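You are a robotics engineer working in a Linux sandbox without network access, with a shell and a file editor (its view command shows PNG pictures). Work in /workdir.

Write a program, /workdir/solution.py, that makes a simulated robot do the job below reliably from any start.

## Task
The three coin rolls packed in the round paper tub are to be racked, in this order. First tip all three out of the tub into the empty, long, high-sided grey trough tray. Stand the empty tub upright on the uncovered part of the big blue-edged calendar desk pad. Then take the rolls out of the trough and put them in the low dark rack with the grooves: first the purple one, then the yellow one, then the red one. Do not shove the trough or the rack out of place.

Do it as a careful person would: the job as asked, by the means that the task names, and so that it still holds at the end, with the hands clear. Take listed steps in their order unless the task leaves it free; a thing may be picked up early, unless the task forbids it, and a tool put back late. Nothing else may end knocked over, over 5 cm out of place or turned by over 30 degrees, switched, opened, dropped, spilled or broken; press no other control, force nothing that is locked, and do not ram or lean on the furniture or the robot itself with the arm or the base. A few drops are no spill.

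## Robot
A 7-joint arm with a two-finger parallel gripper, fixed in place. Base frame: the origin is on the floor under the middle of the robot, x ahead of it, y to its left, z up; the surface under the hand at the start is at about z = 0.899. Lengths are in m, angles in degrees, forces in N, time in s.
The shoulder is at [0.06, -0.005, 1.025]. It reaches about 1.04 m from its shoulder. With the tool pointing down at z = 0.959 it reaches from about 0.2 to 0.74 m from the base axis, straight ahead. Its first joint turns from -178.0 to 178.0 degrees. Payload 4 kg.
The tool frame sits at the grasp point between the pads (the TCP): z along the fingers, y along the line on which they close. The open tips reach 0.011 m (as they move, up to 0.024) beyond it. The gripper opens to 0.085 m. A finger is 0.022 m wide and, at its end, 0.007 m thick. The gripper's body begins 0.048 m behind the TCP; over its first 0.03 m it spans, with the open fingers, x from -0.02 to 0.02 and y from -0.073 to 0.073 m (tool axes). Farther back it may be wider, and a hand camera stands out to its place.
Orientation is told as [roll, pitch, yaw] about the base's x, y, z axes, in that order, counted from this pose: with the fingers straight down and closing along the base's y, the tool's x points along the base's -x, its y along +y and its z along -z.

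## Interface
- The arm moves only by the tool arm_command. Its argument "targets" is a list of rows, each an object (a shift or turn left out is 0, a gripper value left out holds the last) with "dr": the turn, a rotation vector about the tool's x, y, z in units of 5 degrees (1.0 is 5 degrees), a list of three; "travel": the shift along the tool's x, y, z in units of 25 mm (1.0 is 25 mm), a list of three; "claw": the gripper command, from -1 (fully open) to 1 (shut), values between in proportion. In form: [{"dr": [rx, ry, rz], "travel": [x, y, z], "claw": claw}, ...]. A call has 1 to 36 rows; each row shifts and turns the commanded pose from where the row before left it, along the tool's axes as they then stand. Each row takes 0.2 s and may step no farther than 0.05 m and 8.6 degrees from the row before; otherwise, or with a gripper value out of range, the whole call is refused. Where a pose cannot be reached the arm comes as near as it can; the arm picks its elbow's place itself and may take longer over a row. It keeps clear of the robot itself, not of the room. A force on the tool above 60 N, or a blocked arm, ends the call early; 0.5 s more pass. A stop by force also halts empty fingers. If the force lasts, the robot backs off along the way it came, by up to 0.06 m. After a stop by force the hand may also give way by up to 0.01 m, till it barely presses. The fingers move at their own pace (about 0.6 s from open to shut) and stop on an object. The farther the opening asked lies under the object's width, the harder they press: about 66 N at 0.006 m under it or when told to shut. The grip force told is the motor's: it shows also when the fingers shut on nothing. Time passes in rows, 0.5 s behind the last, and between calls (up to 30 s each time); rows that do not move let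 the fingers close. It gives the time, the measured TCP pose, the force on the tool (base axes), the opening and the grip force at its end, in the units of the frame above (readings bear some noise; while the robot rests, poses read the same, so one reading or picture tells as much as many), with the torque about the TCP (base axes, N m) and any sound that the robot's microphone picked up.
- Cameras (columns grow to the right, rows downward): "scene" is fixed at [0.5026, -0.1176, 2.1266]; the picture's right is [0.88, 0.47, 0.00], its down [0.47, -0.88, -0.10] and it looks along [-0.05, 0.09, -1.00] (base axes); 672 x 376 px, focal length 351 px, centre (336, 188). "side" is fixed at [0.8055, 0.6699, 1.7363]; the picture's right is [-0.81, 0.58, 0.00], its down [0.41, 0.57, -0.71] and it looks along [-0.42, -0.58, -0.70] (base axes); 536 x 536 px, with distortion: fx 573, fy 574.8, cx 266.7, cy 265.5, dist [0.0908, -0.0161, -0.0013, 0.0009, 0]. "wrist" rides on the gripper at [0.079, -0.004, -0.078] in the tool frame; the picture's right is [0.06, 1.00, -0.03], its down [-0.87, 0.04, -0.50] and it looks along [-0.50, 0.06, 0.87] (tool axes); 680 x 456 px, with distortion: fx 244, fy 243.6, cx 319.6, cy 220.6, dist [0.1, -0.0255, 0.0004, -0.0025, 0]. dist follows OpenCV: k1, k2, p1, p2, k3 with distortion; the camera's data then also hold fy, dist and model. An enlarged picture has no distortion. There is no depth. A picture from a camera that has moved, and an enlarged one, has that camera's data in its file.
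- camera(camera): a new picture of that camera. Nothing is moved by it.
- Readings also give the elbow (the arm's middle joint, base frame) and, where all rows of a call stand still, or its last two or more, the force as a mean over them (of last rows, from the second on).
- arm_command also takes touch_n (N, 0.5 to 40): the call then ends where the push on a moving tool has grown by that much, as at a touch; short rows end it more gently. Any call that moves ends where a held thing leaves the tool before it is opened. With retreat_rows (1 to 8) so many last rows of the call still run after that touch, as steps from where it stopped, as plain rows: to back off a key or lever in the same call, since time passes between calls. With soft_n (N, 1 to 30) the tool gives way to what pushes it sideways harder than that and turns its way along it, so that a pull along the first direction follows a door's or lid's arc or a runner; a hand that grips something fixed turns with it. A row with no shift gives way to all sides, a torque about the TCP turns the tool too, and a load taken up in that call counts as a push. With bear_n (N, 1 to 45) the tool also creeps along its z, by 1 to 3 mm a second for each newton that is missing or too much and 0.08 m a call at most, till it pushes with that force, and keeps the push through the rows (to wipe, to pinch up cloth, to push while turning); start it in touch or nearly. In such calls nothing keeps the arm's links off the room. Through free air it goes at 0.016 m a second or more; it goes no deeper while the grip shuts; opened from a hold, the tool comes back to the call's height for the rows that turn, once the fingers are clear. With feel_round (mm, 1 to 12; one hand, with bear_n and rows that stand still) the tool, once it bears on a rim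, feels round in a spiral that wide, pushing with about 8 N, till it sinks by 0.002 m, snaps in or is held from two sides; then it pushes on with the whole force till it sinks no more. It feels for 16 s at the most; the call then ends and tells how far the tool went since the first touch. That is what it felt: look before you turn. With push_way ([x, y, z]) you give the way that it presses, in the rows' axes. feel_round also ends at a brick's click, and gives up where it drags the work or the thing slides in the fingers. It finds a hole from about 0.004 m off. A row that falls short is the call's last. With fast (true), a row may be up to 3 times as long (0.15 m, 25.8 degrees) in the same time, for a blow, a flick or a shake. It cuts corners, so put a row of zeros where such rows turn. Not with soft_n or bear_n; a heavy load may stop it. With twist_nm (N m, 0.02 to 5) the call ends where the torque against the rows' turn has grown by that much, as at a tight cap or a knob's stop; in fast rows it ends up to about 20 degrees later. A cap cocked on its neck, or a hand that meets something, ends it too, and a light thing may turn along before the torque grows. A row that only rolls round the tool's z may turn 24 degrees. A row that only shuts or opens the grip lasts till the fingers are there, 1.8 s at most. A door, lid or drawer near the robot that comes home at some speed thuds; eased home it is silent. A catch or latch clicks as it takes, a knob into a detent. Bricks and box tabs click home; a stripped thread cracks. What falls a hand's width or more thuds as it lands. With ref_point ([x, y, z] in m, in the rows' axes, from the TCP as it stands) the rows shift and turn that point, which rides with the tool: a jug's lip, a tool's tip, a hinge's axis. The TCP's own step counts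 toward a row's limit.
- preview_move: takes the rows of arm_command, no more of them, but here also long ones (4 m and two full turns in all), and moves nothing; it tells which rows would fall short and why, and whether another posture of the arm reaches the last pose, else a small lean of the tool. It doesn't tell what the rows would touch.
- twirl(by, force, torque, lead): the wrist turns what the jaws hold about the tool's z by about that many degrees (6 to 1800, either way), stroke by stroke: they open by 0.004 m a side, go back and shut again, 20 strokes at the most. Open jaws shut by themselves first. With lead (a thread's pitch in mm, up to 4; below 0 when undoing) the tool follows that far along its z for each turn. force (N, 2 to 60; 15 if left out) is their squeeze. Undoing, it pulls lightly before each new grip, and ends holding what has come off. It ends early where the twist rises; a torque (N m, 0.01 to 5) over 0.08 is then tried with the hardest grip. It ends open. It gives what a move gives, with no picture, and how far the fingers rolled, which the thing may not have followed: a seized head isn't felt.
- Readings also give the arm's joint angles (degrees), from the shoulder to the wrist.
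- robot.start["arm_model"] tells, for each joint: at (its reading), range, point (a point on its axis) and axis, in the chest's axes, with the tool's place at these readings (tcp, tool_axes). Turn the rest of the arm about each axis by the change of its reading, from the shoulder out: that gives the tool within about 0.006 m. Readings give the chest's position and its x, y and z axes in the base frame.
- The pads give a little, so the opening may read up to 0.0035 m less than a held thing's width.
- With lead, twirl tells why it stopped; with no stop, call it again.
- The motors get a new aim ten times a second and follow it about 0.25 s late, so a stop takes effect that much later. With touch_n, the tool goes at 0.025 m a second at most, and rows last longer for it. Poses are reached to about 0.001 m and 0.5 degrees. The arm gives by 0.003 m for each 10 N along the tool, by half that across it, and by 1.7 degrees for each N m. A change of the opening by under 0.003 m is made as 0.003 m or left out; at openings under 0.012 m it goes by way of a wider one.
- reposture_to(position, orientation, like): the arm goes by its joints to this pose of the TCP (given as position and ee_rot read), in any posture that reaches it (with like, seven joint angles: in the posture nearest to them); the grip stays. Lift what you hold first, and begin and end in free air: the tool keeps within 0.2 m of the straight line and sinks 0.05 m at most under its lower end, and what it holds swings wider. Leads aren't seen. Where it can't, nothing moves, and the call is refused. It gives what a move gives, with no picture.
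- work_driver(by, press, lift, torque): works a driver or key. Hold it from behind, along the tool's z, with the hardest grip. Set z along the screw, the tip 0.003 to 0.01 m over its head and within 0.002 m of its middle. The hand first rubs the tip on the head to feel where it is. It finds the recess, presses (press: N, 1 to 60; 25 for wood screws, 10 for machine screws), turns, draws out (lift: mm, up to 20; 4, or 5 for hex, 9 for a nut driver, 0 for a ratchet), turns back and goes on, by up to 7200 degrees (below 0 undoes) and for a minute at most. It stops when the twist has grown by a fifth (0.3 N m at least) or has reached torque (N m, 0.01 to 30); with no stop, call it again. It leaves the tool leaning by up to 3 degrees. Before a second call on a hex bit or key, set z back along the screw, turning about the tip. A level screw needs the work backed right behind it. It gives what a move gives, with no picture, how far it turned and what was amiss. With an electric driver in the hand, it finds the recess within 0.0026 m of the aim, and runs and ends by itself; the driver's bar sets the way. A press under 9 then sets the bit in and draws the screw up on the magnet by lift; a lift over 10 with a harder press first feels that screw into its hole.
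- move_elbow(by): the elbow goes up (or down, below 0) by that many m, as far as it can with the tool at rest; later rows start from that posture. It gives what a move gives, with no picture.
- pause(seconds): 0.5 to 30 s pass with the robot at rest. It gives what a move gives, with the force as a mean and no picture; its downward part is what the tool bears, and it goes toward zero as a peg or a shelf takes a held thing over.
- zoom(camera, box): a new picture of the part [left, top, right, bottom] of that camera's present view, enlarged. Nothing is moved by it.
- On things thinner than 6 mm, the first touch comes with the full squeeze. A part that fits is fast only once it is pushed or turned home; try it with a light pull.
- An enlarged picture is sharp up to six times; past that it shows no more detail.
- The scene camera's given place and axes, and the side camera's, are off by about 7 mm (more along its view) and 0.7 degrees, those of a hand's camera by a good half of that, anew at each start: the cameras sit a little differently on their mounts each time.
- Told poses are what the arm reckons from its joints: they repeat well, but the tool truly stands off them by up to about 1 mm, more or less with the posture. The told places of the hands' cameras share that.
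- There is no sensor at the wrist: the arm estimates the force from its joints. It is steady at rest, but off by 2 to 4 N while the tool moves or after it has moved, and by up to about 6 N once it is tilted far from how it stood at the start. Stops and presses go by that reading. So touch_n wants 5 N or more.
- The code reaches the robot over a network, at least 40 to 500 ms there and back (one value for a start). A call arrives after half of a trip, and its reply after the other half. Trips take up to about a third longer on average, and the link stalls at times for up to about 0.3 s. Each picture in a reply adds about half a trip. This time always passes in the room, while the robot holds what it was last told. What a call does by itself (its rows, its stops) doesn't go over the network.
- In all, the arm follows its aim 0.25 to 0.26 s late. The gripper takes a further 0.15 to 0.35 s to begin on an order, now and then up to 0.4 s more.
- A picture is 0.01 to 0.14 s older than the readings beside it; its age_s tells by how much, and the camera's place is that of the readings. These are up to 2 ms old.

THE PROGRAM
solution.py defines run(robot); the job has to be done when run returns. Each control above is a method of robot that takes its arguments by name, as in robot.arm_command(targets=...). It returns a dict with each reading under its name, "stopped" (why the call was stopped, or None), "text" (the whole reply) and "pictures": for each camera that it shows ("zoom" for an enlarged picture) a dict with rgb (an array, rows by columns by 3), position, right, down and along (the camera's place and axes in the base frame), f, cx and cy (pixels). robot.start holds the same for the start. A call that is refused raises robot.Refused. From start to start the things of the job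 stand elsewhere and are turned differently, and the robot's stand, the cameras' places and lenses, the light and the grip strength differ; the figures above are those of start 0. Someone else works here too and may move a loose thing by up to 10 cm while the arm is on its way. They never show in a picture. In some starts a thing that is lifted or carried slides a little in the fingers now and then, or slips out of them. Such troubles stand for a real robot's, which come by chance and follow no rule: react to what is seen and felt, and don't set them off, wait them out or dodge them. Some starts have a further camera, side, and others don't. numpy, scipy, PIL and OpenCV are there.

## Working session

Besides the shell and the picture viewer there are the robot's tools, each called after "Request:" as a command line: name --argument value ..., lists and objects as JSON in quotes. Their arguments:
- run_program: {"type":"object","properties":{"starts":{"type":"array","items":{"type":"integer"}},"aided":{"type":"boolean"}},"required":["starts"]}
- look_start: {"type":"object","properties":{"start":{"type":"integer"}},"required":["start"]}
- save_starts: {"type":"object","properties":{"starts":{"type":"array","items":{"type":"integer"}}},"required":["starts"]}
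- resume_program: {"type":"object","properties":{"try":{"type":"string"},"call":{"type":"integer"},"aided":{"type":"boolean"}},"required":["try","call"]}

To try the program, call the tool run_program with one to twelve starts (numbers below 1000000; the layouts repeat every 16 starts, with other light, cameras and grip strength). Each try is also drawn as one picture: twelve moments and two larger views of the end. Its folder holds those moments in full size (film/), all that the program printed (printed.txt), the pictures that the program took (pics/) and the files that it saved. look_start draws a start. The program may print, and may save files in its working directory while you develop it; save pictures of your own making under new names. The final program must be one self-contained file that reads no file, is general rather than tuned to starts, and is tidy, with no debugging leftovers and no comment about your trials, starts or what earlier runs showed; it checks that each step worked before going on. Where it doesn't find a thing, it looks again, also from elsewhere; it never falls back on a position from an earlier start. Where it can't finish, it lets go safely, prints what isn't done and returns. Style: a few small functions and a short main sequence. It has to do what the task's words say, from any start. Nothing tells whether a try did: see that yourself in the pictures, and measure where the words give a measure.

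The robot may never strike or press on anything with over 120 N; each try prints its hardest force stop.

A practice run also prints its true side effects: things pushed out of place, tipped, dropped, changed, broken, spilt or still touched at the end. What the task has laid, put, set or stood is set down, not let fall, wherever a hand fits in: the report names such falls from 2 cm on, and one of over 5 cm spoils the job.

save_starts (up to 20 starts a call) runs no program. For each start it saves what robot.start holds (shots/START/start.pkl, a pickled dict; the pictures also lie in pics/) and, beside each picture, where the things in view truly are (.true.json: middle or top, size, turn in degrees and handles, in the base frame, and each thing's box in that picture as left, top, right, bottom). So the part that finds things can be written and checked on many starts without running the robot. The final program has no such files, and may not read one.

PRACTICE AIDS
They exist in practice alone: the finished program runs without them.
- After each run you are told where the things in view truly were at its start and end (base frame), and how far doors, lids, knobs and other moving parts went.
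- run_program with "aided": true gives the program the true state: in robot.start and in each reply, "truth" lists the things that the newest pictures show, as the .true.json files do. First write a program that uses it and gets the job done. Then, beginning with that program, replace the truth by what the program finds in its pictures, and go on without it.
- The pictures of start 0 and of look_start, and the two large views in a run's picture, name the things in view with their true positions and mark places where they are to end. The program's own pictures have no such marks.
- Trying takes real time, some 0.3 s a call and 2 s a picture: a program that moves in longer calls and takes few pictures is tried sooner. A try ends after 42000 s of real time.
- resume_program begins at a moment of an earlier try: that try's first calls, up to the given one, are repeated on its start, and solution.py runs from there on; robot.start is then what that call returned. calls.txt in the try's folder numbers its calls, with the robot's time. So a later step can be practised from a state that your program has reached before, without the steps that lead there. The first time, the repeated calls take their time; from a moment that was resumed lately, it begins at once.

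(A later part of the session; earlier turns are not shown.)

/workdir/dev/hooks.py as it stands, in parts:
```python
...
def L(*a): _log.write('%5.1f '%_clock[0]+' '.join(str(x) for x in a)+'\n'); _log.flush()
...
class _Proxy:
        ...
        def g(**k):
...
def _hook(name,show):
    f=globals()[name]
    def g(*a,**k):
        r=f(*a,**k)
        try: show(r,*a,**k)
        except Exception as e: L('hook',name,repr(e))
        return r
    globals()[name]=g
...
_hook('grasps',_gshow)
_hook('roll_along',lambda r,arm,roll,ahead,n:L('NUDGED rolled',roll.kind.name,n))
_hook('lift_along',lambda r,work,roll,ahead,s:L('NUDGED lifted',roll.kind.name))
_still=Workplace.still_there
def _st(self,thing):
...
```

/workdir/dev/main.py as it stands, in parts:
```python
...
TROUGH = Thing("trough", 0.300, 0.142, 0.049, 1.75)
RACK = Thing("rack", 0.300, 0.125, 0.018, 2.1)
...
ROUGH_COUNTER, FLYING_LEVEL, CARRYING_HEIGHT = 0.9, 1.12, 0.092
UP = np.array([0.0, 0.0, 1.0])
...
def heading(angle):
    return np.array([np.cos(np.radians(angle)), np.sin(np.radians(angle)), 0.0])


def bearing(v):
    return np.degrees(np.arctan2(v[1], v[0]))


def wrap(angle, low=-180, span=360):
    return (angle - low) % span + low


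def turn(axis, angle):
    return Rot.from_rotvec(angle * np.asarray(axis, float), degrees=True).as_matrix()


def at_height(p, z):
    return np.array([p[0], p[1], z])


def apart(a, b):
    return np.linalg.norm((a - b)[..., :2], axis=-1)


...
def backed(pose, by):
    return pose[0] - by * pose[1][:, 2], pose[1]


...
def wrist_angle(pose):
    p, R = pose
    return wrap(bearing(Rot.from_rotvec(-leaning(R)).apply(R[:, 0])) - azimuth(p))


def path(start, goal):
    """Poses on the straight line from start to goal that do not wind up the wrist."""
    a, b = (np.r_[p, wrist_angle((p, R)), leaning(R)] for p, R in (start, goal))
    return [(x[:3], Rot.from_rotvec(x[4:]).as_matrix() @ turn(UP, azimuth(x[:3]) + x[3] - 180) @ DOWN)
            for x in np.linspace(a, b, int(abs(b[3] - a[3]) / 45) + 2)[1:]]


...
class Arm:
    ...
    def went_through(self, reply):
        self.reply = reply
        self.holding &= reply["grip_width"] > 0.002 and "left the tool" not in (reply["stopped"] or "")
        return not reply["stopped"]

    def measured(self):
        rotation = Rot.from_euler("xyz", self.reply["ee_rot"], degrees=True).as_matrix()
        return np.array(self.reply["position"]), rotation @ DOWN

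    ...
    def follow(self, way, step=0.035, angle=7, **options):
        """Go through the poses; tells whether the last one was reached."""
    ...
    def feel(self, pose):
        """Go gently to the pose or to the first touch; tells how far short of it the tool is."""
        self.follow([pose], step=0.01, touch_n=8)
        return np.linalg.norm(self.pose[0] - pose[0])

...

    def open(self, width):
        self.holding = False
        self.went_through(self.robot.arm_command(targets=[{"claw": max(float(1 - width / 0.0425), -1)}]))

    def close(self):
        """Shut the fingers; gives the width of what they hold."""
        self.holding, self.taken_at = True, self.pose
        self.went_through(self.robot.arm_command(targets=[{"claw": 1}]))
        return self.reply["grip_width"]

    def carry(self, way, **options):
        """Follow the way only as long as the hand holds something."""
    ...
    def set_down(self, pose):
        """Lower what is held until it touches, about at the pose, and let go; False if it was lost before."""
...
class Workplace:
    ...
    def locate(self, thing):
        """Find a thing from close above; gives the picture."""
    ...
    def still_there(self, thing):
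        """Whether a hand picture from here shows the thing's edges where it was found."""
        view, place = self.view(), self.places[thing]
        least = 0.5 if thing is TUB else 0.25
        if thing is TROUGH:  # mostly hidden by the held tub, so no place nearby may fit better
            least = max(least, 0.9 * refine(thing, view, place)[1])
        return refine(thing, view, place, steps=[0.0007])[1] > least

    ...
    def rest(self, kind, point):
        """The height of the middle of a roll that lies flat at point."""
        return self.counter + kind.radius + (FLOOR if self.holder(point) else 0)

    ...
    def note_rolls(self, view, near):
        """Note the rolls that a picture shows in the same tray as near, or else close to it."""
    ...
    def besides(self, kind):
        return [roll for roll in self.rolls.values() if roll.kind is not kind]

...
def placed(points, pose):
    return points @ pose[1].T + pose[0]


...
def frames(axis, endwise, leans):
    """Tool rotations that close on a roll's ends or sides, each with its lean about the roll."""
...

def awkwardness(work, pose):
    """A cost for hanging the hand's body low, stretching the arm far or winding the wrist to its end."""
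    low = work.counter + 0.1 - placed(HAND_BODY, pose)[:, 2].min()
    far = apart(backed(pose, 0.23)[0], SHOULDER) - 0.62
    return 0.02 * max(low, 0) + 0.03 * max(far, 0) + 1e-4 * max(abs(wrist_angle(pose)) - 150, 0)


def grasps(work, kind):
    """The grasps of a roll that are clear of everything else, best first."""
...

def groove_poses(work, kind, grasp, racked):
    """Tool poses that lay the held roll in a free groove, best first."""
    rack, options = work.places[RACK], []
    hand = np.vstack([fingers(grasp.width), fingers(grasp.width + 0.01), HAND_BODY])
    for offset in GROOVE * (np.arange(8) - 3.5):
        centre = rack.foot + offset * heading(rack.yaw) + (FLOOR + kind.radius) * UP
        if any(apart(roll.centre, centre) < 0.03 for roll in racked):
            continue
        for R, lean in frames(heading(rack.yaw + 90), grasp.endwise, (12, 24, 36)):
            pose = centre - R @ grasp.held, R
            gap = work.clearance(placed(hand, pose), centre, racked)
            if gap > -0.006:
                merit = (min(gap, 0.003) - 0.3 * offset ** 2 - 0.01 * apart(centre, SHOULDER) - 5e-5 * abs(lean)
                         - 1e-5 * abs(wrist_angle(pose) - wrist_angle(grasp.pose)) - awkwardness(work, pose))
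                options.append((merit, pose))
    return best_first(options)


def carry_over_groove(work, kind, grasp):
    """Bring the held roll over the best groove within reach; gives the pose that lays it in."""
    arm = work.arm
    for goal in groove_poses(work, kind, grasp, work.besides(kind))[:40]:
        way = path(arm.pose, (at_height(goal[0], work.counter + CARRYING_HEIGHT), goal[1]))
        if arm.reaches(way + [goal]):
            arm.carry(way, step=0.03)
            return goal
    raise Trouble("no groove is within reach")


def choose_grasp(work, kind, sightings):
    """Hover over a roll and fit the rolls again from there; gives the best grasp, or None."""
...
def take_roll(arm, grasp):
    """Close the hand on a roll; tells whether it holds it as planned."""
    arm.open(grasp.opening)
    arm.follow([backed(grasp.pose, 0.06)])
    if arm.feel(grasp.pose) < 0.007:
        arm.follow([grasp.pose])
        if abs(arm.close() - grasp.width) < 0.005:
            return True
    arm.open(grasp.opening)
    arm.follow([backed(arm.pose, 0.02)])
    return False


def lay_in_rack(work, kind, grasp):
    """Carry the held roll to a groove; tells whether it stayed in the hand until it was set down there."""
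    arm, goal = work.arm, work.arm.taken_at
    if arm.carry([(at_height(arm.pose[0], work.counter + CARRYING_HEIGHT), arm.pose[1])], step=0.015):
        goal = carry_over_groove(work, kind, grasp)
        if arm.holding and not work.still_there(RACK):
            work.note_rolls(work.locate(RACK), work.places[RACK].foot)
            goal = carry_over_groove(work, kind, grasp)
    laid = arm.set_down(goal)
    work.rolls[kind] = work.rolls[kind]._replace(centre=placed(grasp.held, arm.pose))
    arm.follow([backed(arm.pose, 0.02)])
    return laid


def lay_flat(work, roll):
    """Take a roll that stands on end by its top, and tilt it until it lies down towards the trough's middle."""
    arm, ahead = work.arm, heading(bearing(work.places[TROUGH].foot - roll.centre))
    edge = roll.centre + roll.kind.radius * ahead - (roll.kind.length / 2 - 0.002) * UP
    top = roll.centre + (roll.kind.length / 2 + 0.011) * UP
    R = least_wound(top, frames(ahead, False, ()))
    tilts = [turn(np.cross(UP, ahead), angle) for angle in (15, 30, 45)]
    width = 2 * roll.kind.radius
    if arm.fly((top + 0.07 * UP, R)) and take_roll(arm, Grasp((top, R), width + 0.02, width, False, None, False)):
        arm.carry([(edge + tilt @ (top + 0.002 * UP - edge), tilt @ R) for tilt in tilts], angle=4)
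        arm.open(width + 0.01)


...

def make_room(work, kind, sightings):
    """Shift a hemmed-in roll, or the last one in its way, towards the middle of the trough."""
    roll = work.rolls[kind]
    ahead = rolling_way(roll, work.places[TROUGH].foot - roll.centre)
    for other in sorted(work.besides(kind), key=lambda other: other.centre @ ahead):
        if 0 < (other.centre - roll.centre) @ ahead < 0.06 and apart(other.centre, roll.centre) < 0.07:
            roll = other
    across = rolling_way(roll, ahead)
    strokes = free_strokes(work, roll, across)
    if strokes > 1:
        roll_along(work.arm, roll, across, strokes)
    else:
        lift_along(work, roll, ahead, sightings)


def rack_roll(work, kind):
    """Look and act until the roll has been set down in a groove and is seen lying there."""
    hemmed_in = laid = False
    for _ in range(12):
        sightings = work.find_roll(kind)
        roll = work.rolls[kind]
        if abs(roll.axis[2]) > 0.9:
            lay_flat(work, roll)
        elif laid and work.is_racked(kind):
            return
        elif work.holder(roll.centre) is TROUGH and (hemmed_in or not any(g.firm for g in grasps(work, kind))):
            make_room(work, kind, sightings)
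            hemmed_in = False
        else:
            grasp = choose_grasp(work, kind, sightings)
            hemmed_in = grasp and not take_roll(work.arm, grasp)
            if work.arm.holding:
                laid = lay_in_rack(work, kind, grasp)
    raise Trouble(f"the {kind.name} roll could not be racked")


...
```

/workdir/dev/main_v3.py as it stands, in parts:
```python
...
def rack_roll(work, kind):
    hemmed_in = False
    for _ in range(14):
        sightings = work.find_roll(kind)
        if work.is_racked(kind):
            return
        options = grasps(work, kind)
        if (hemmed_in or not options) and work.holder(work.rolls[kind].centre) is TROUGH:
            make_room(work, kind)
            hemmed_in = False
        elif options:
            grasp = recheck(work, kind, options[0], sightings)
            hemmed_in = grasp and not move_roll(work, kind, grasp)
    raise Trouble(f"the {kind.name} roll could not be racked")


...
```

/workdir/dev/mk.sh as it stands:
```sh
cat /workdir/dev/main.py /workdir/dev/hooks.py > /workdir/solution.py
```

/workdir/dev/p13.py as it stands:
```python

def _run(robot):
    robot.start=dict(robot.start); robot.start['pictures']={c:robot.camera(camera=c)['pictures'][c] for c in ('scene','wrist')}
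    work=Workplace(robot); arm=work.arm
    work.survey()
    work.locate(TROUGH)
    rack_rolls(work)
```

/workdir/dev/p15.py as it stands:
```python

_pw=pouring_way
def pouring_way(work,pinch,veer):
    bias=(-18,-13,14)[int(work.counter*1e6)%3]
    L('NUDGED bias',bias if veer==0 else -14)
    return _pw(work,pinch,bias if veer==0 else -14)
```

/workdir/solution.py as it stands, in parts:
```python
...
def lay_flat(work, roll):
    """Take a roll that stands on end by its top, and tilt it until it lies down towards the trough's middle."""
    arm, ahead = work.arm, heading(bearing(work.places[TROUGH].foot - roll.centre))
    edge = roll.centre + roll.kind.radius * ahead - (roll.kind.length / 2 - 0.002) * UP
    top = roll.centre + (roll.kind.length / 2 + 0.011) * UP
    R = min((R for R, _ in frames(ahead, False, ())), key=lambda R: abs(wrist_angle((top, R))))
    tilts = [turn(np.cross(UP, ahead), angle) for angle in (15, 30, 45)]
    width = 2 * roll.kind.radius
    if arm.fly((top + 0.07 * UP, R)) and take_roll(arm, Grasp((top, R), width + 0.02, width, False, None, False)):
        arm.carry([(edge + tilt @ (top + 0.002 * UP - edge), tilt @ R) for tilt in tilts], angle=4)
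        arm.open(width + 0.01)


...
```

```bash
cd /workdir && cp dev/main.py dev/main_v11.py && cp dev/main_v10.py dev/main.py && python - <<'E'
s=open('dev/main.py').read()
def rep(a,b):
    global s
    assert s.count(a)==1,(s.count(a),a)
    s=s.replace(a,b)
rep('''        self.holding &= reply["grip_width"] > 0.002 and "left the tool" not in (reply["stopped"] or "")
''','''        self.holding &= (reply["grip_width"] > 0.002 and reply["grasp_force"] > 3
                         and "left the tool" not in (reply["stopped"] or ""))
''')
rep('''    def open(self, width):
        self.holding = False
        self.went_through(self.robot.arm_command(targets=[{"claw": max(float(1 - width / 0.0425), -1)}]))

    def close(self):
        """Shut the fingers; gives the width of what they hold."""
        self.holding, self.taken_at = True, self.pose
        self.went_through(self.robot.arm_command(targets=[{"claw": 1}]))
        return self.reply["grip_width"]
''','''    def set_fingers(self, width):
        self.went_through(self.robot.arm_command(targets=[{"claw": max(float(1 - width / 0.0425), -1)}]))

    def open(self, width):
        self.holding = False
        self.set_fingers(width)

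    def close(self, width=0.0):
        """Close the fingers, at most to width; gives the width of what they hold, or 0."""
        self.holding, self.taken_at = True, self.pose
        self.set_fingers(width)
        return self.reply["grip_width"] * self.holding
''')
rep('''def awkwardness(work, pose):''','''def upright_frame(position, axis, endwise):
    """Of the two frames without a lean, the one that keeps the wrist nearer the middle of its range."""
    return min((R for R, _ in frames(axis, endwise, ())), key=lambda R: abs(wrist_angle((position, R))))


def awkwardness(work, pose):''')
rep('''def groove_poses(''','''def lies_free(work, kind):
    return any(grasp.firm for grasp in grasps(work, kind))


def groove_poses(''')
rep('''    """Close the hand on a roll; tells whether it holds it as planned."""
''','''    """Close the hand on a roll, lightly if only the fingertips reach it; tells whether it holds it as planned."""
''')
rep('''abs(arm.close() - grasp.width)''','''abs(arm.close(0.0 if grasp.firm else grasp.width - 0.0035) - grasp.width)''')
a=s.index('def lay_in_rack'); b=s.index('def lay_flat')
s=s[:a]+'''def at_carrying_height(work, pose):
    return at_height(pose[0], work.counter + CARRYING_HEIGHT), pose[1]


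def lay_down(work, kind, grasp, goal):
    """Set the held roll down and note where it is; tells whether it stayed in the hand until then."""
    arm = work.arm
    laid = arm.set_down(goal)
    work.rolls[kind] = work.rolls[kind]._replace(centre=placed(grasp.held, arm.pose))
    arm.follow([backed(arm.pose, 0.02)])
    return laid


def lay_in_rack(work, kind, grasp):
    """Carry the held roll to a groove; tells whether it was set down there."""
    arm, goal = work.arm, work.arm.taken_at
    if arm.carry([at_carrying_height(work, arm.pose)], step=0.015):
        goal = carry_over_groove(work, kind, grasp)
        if arm.holding and not work.still_there(RACK):
            work.note_rolls(work.locate(RACK), work.places[RACK].foot)
            goal = carry_over_groove(work, kind, grasp)
    return lay_down(work, kind, grasp, goal)


'''+s[b:]
rep('''(at_height(goal[0], work.counter + CARRYING_HEIGHT), goal[1])''','''at_carrying_height(work, goal)''')
rep('''    R = min((R for R, _ in frames(ahead, False, ())), key=lambda R: abs(wrist_angle((top, R))))
''','''    R = upright_frame(top, ahead, False)
''')
rep('''width, False, None, False)''','''width, False, None, True)''')
a=s.index('def make_room'); b=s.index('def rack_roll(')
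s=s[:a]+'''def lay_aside(work, kind, grasp, crowded):
    """Lay the held roll crosswise in the half of the trough that is away from the crowded spot."""
    arm, (middle, yaw) = work.arm, work.places[TROUGH]
    spots = [middle + along * heading_towards(yaw, middle - crowded) for along in (0.1, 0.04, 0.02, 0)]
    spot = max(spots, key=lambda spot: min([0.059] + [apart(spot, roll.centre) for roll in work.besides(kind)]))
    R = upright_frame(spot, heading(yaw + 90), grasp.endwise)
    goal = at_height(spot, work.rest(kind, spot)) - R @ grasp.held, R
    if arm.carry([at_carrying_height(work, arm.pose)], step=0.015):
        arm.carry(path(arm.pose, at_carrying_height(work, goal)), step=0.03)
    lay_down(work, kind, grasp, goal)


def draw_out(work, roll):
    """Bring the lightly held roll, just off the floor, a little towards the trough's middle."""
    arm, inward = work.arm, work.places[TROUGH].foot - roll.centre
    across = 0.028 * heading_towards(bearing(roll.axis) + 90, inward)
    shift = across + np.clip(roll.axis @ inward, -0.025, 0.025) * at_height(roll.axis, 0)
    p, R = arm.measured()
    if arm.carry([(p + 0.005 * UP + part, R) for part in (0.1 * across, across, shift)], step=0.008):
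        arm.feel((p + shift, R))
    arm.open(2 * roll.kind.radius + 0.003)
    arm.follow([backed(arm.pose, 0.02)])


def make_room(work, kind, sightings):
    """Move one of the rolls round a hemmed-in one: a neighbour that lies free, or else the innermost."""
    crowded, middle = work.rolls[kind].centre, work.places[TROUGH].foot
    near = [roll for roll in map(work.rolls.get, sightings) if apart(roll.centre, crowded) < 0.12]
    free = [roll for roll in near if roll.kind is not kind and lies_free(work, roll.kind)]
    moved = min(free or near, key=lambda roll: apart(roll.centre, middle)).kind
    grasp = choose_grasp(work, moved, sightings)
    if not (grasp and take_roll(work.arm, grasp)):
        return
    if grasp.firm:
        lay_aside(work, moved, grasp, crowded)
    else:
        draw_out(work, work.rolls[moved])


'''+s[b:]
rep('''not any(g.firm for g in grasps(work, kind))''','''not lies_free(work, kind)''')
rep('''    for _ in range(12):
        sightings''','''    for _ in range(14):
        sightings''')
rep('''def turn(axis, angle):''','''def heading_towards(angle, v):
    """The heading at that angle or its opposite, whichever is nearer to v."""
    return heading(wrap(angle, bearing(v) - 90, 180))


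def turn(axis, angle):''')
open('dev/main.py','w').write(s)
h=open('dev/hooks.py').read()
h=h.replace('''_hook('roll_along',lambda r,arm,roll,ahead,n:L('NUDGED rolled',roll.kind.name,n))
_hook('lift_along',lambda r,work,roll,ahead,s:L('NUDGED lifted',roll.kind.name))
''','''_hook('lay_aside',lambda r,work,kind,*a:L('NUDGED aside',kind.name))
_hook('draw_out',lambda r,work,roll:L('NUDGED drawn',roll.kind.name))
_hook('take_roll',lambda r,arm,g:(not r or not g.firm) and L('NUDGED take',r,'firm' if g.firm else 'tip','w',arm.reply['grip_width'],'g',arm.reply['grasp_force'],'F',arm.reply['wrist_force']))
''')
open('dev/hooks.py','w').write(h)
E
cat dev/main.py dev/hooks.py dev/p13.py > solution.py; python -m pyflakes dev/main.py 2>&1 | head
```

```text
python3.13: No module named pyflakes
```

Request:
resume_program --try "049_start310001" --call 140 --aided true

```text
start 310001: the program ran to its end; ended at 523 s after 245 calls; force stops 0; side effects: none; picture: runs/058_start310001/film.png
truly, at the start (base frame, m): paper tub middle [0.531, 0.15, 0.933], turned -77.0 degrees; narrow tray middle [0.468, -0.068, 0.922], turned -7.0 degrees; desk pad top [0.536, 0.336, 0.901], turned -94.0 degrees; two euro coin roll middle [0.545, 0.153, 0.915], turned 103.0 degrees; coin roll tray middle [0.393, -0.59, 0.907], turned 98.0 degrees; one euro coin roll middle [0.518, 0.147, 0.914], turned 103.0 degrees; five cent coin roll middle [0.53, 0.15, 0.933], turned -77.0 degrees; player card middle [0.601, -0.083, 0.946], turned -88.0 degrees; player card middle [0.637, -0.082, 0.946], turned -88.0 degrees; zero key middle [0.599, -0.179, 0.917], slid to -0.0 (shut 0.0, open 0.002); ok key middle [0.646, 0.041, 0.931], slid to -0.0 (shut 0.0, open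 0.002); player card middle [0.673, -0.081, 0.946], turned -88.0 degrees; comma key middle [0.597, -0.206, 0.917], slid to -0.0 (shut 0.0, open 0.002); one key middle [0.625, -0.181, 0.917], slid to -0.0 (shut 0.0, open 0.002); equals key middle [0.595, -0.234, 0.917], slid to -0.0 (shut 0.0, open 0.002); pay out key middle [0.65, 0.092, 0.931], slid to -0.0 (shut 0.0, open 0.002)
truly, at the end (base frame, m): paper tub middle [0.573, 0.361, 0.936], turned -130.0 degrees; narrow tray middle [0.468, -0.073, 0.922], turned -8.0 degrees; desk pad top [0.536, 0.336, 0.901], turned -94.0 degrees; two euro coin roll middle [0.394, -0.577, 0.915], turned 8.0 degrees; coin roll tray middle [0.394, -0.59, 0.907], turned 98.0 degrees; one euro coin roll middle [0.387, -0.534, 0.914], turned 8.0 degrees; five cent coin roll middle [0.383, -0.499, 0.913], turned -173.0 degrees; desk bell middle [0.567, -0.745, 0.923], turned -94.0 degrees; receipt pad middle [0.607, -0.565, 0.901], turned -109.0 degrees; rubber stamp middle [0.72, -0.651, 0.937], turned -86.0 degrees; ink pad middle [0.696, -0.765, 0.906], turned -94.0 degrees; ten euro banknote middle [0.619, -0.332, 0.903], its own corners [[0.554, -0.362, 0.902], [0.681, -0.368, 0.902], [0.685, -0.301, 0.902], [0.558, -0.295, 0.902]], 100% lying open; plus key middle [0.593, -0.262, 0.917], slid to -0.0 (shut 0.0, open 0.002); minus key middle [0.619, -0.264, 0.917], slid to -0.0 (shut 0.0, open 0.002); banknote tray middle [0.692, -0.337, 0.905], turned -94.0 degrees
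truly, parts that move: zero key slides from 0 (shut) to 2 (open) mm: -0 at the start, -0 to -0 on the way, -0 at the end; ok key slides from 0 (shut) to 2 (open) mm: -0 at the start, -0 to -0 on the way, -0 at the end; comma key slides from 0 (shut) to 2 (open) mm: -0 at the start, -0 to -0 on the way, -0 at the end; one key slides from 0 (shut) to 2 (open) mm: -0 at the start, -0 to -0 on the way, -0 at the end; equals key slides from 0 (shut) to 2 (open) mm: -0 at the start, -0 to -0 on the way, -0 at the end; pay out key slides from 0 (shut) to 2 (open) mm: -0 at the start, -0 to -0 on the way, -0 at the end; two key slides from 0 (shut) to 2 (open) mm: -0 at the start, -0 to -0 on the way, -0 at the end; plus five key slides from 0 (shut) to 2 (open) mm: -0 at the start, -0 to -0 on the way, -0 at the end
What the hand held slipped out at 371 s.
What the hand held slipped out at 480 s.
```

```bash
cd /workdir && python dev/sm.py 058; grep -B6 -A4 PRINT runs/058*/log.txt | cut -c1-240
```

```text
== 058_start310001
278.1 E grasps purple 512 (end, open 14, held, ([ 6. , 0. , 13.8]), lean 8, wrist -23) in trough [(y, [-106, 24, 16], 90), (r, [-137, 25, 15], 90), (p, [-513, 6, 17], 105)]
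323.8 E grasps yellow 66 (TIP, open 3, held, ([ 0. , 0. , 22.2]), lean 12, wrist 17) in trough [(y, [-107, 24, 16], 90), (r, [-138, 25, 15], 90), (p, [-513, 3, 17], 106)]
323.8 E grasps red 0 None in trough [(y, [-107, 24, 16], 90), (r, [-138, 25, 15], 90), (p, [-513, 3, 17], 106)]
339.4 NUDGED take True tip w 0.0241 g 34.4 F [-1.0, -1.6, -1.0]
344.8 NUDGED drawn yellow
371.2   #123 arm_co 5 [0.4573, -0.1472, 0.9893] w 0.0339 g 3 F [-0.9, -1.4, -2.3] STOP stopped in row 5: the held thing left the tool; the commanded pose is now the measured one
371.2 PRINT What the hand held slipped out at 371 s.
444.6 NUDGED take True tip w 0.0203 g 19.0 F [0.7, -1.5, 2.0]
449.7 NUDGED drawn red
479.8     moved red [0.451, -0.18, 0.979] -> [0.407, -0.419, 0.909] yaw 179.0 tilt 155
479.8   #208 arm_co 12 [0.3971, -0.4302, 0.9892] w 0.0 g 29 F [-1.4, -1.0, -1.1] STOP stopped in row 10: the held thing left the tool; the commanded pose is now the measured one
479.8 PRINT What the hand held slipped out at 480 s.
522.4 real 296 grip 87 tilts refused 0 previews 0 {'trough': (2.5, 0.78), 'rack': (1.9, 0.96), 'roll1': (1.1, 0.94), 'roll2': (0.7, 0.89)}
363.0   #118 arm_co 1 [0.4574, -0.147, 1.0207] q [-22, 17, -2, 91, 1, 72, -78] w 0.0745 g 0 F [-0.8, -1.6, -1.4] 
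364.0   #119 arm_co 2 [0.4568, -0.1472, 0.9859] q [-24, 19, -4, 95, 2, 66, -79] w 0.0745 g 0 F [-0.8, -0.2, -1.0] 
367.0   #120 arm_co 6 [0.4572, -0.147, 0.9259] q [-23, 23, -4, 101, 2, 56, -79] w 0.0745 g 0 F [-1.1, -1.4, -1.6] 
367.8   #121 arm_co 1 [0.4571, -0.1469, 0.9258] q [-23, 23, -4, 101, 2, 56, -79] w 0.0745 g 0 F [-1.3, -1.3, -1.6] 
369.5   #122 arm_co 1 [0.4571, -0.1469, 0.926] q [-23, 23, -4, 101, 2, 56, -79] w 0.0603 g 85 F [-2.0, -1.1, -1.4] 
371.2   #123 arm_co 5 [0.4573, -0.1472, 0.9893] q [-23, 19, -3, 95, 1, 66, -79] w 0.0339 g 3 F [-0.9, -1.4, -2.3] STOP stopped in row 5: the held thing left the tool; the commanded pose is now the measured one
371.2 PRINT What the hand held slipped out at 371 s.
372.4   #124 arm_co 1 [0.4573, -0.1472, 0.989] q [-23, 19, -3, 95, 1, 66, -79] w 0.0447 g 0 F [-1.2, -1.5, -2.1] 
373.2   #125 arm_co 1 [0.4571, -0.1469, 1.0098] q [-23, 18, -3, 92, 1, 70, -79] w 0.0447 g 0 F [-0.3, -0.8, -3.8] 
374.7   #127 arm_co 4 [0.4571, -0.1474, 1.1208] q [-22, 15, -2, 76, 0, 89, -78] w 0.0447 g 0 F [-0.7, -1.2, -4.2] 
379.7   #128 repost 0 [0.4199, -0.0596, 1.1204] q [-21, -6, -9, 101, -3, 67, 5] w 0.0447 g 0 F [0.5, -1.7, -1.9] 
--
472.6   #203 arm_co 6 [0.4513, -0.1787, 0.924] q [-22, 24, 4, 100, -2, 56, -71] w 0.0835 g 0 F [-0.5, -0.3, -1.6] 
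473.4   #204 arm_co 1 [0.4512, -0.1787, 0.924] q [-22, 24, 4, 100, -2, 56, -71] w 0.0835 g 0 F [-0.3, -0.4, -1.7] 
475.3   #205 arm_co 1 [0.4513, -0.1789, 0.9244] q [-22, 24, 4, 100, -2, 56, -71] w 0.0687 g 87 F [0.3, -0.6, -0.5] 
476.9   #206 arm_co 5 [0.4512, -0.1784, 0.9898] q [-23, 20, 2, 93, -1, 67, -72] w 0.0687 g 87 F [-1.1, -1.7, -4.5] 
479.8     moved red [0.451, -0.18, 0.979] -> [0.407, -0.419, 0.909] yaw 179.0 tilt 155
479.8   #208 arm_co 12 [0.3971, -0.4302, 0.9892] q [-49, 35, 6, 68, -3, 78, -32] w 0.0 g 29 F [-1.4, -1.0, -1.1] STOP stopped in row 10: the held thing left the tool; the commanded pose is now the measured one
479.8 PRINT What the hand held slipped out at 480 s.
481.0   #209 arm_co 1 [0.397, -0.4303, 0.9892] q [-49, 35, 6, 68, -3, 78, -32] w 0.0107 g 0 F [-1.6, -0.9, -1.2] 
481.8   #210 arm_co 1 [0.3973, -0.4304, 1.0096] q [-49, 34, 6, 65, -3, 81, -32] w 0.0107 g 0 F [-0.9, -1.6, -2.0] 
483.3   #212 arm_co 4 [0.3972, -0.4306, 1.1197] q [-49, 35, 7, 45, -4, 101, -33] w 0.0107 g 0 F [-1.8, -1.1, -0.9] 
486.0   #213 repost 0 [0.3686, -0.3906, 1.12] q [-38, 12, 18, 82, -5, 68, 4] w 0.0107 g 0 F [-2.1, -0.8, -1.5] 
```

```bash
cd /workdir && cp dev/main.py dev/main_v12.py && cat dev/main.py dev/hooks.py dev/p15.py > solution.py
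```

```text
(no output)
```

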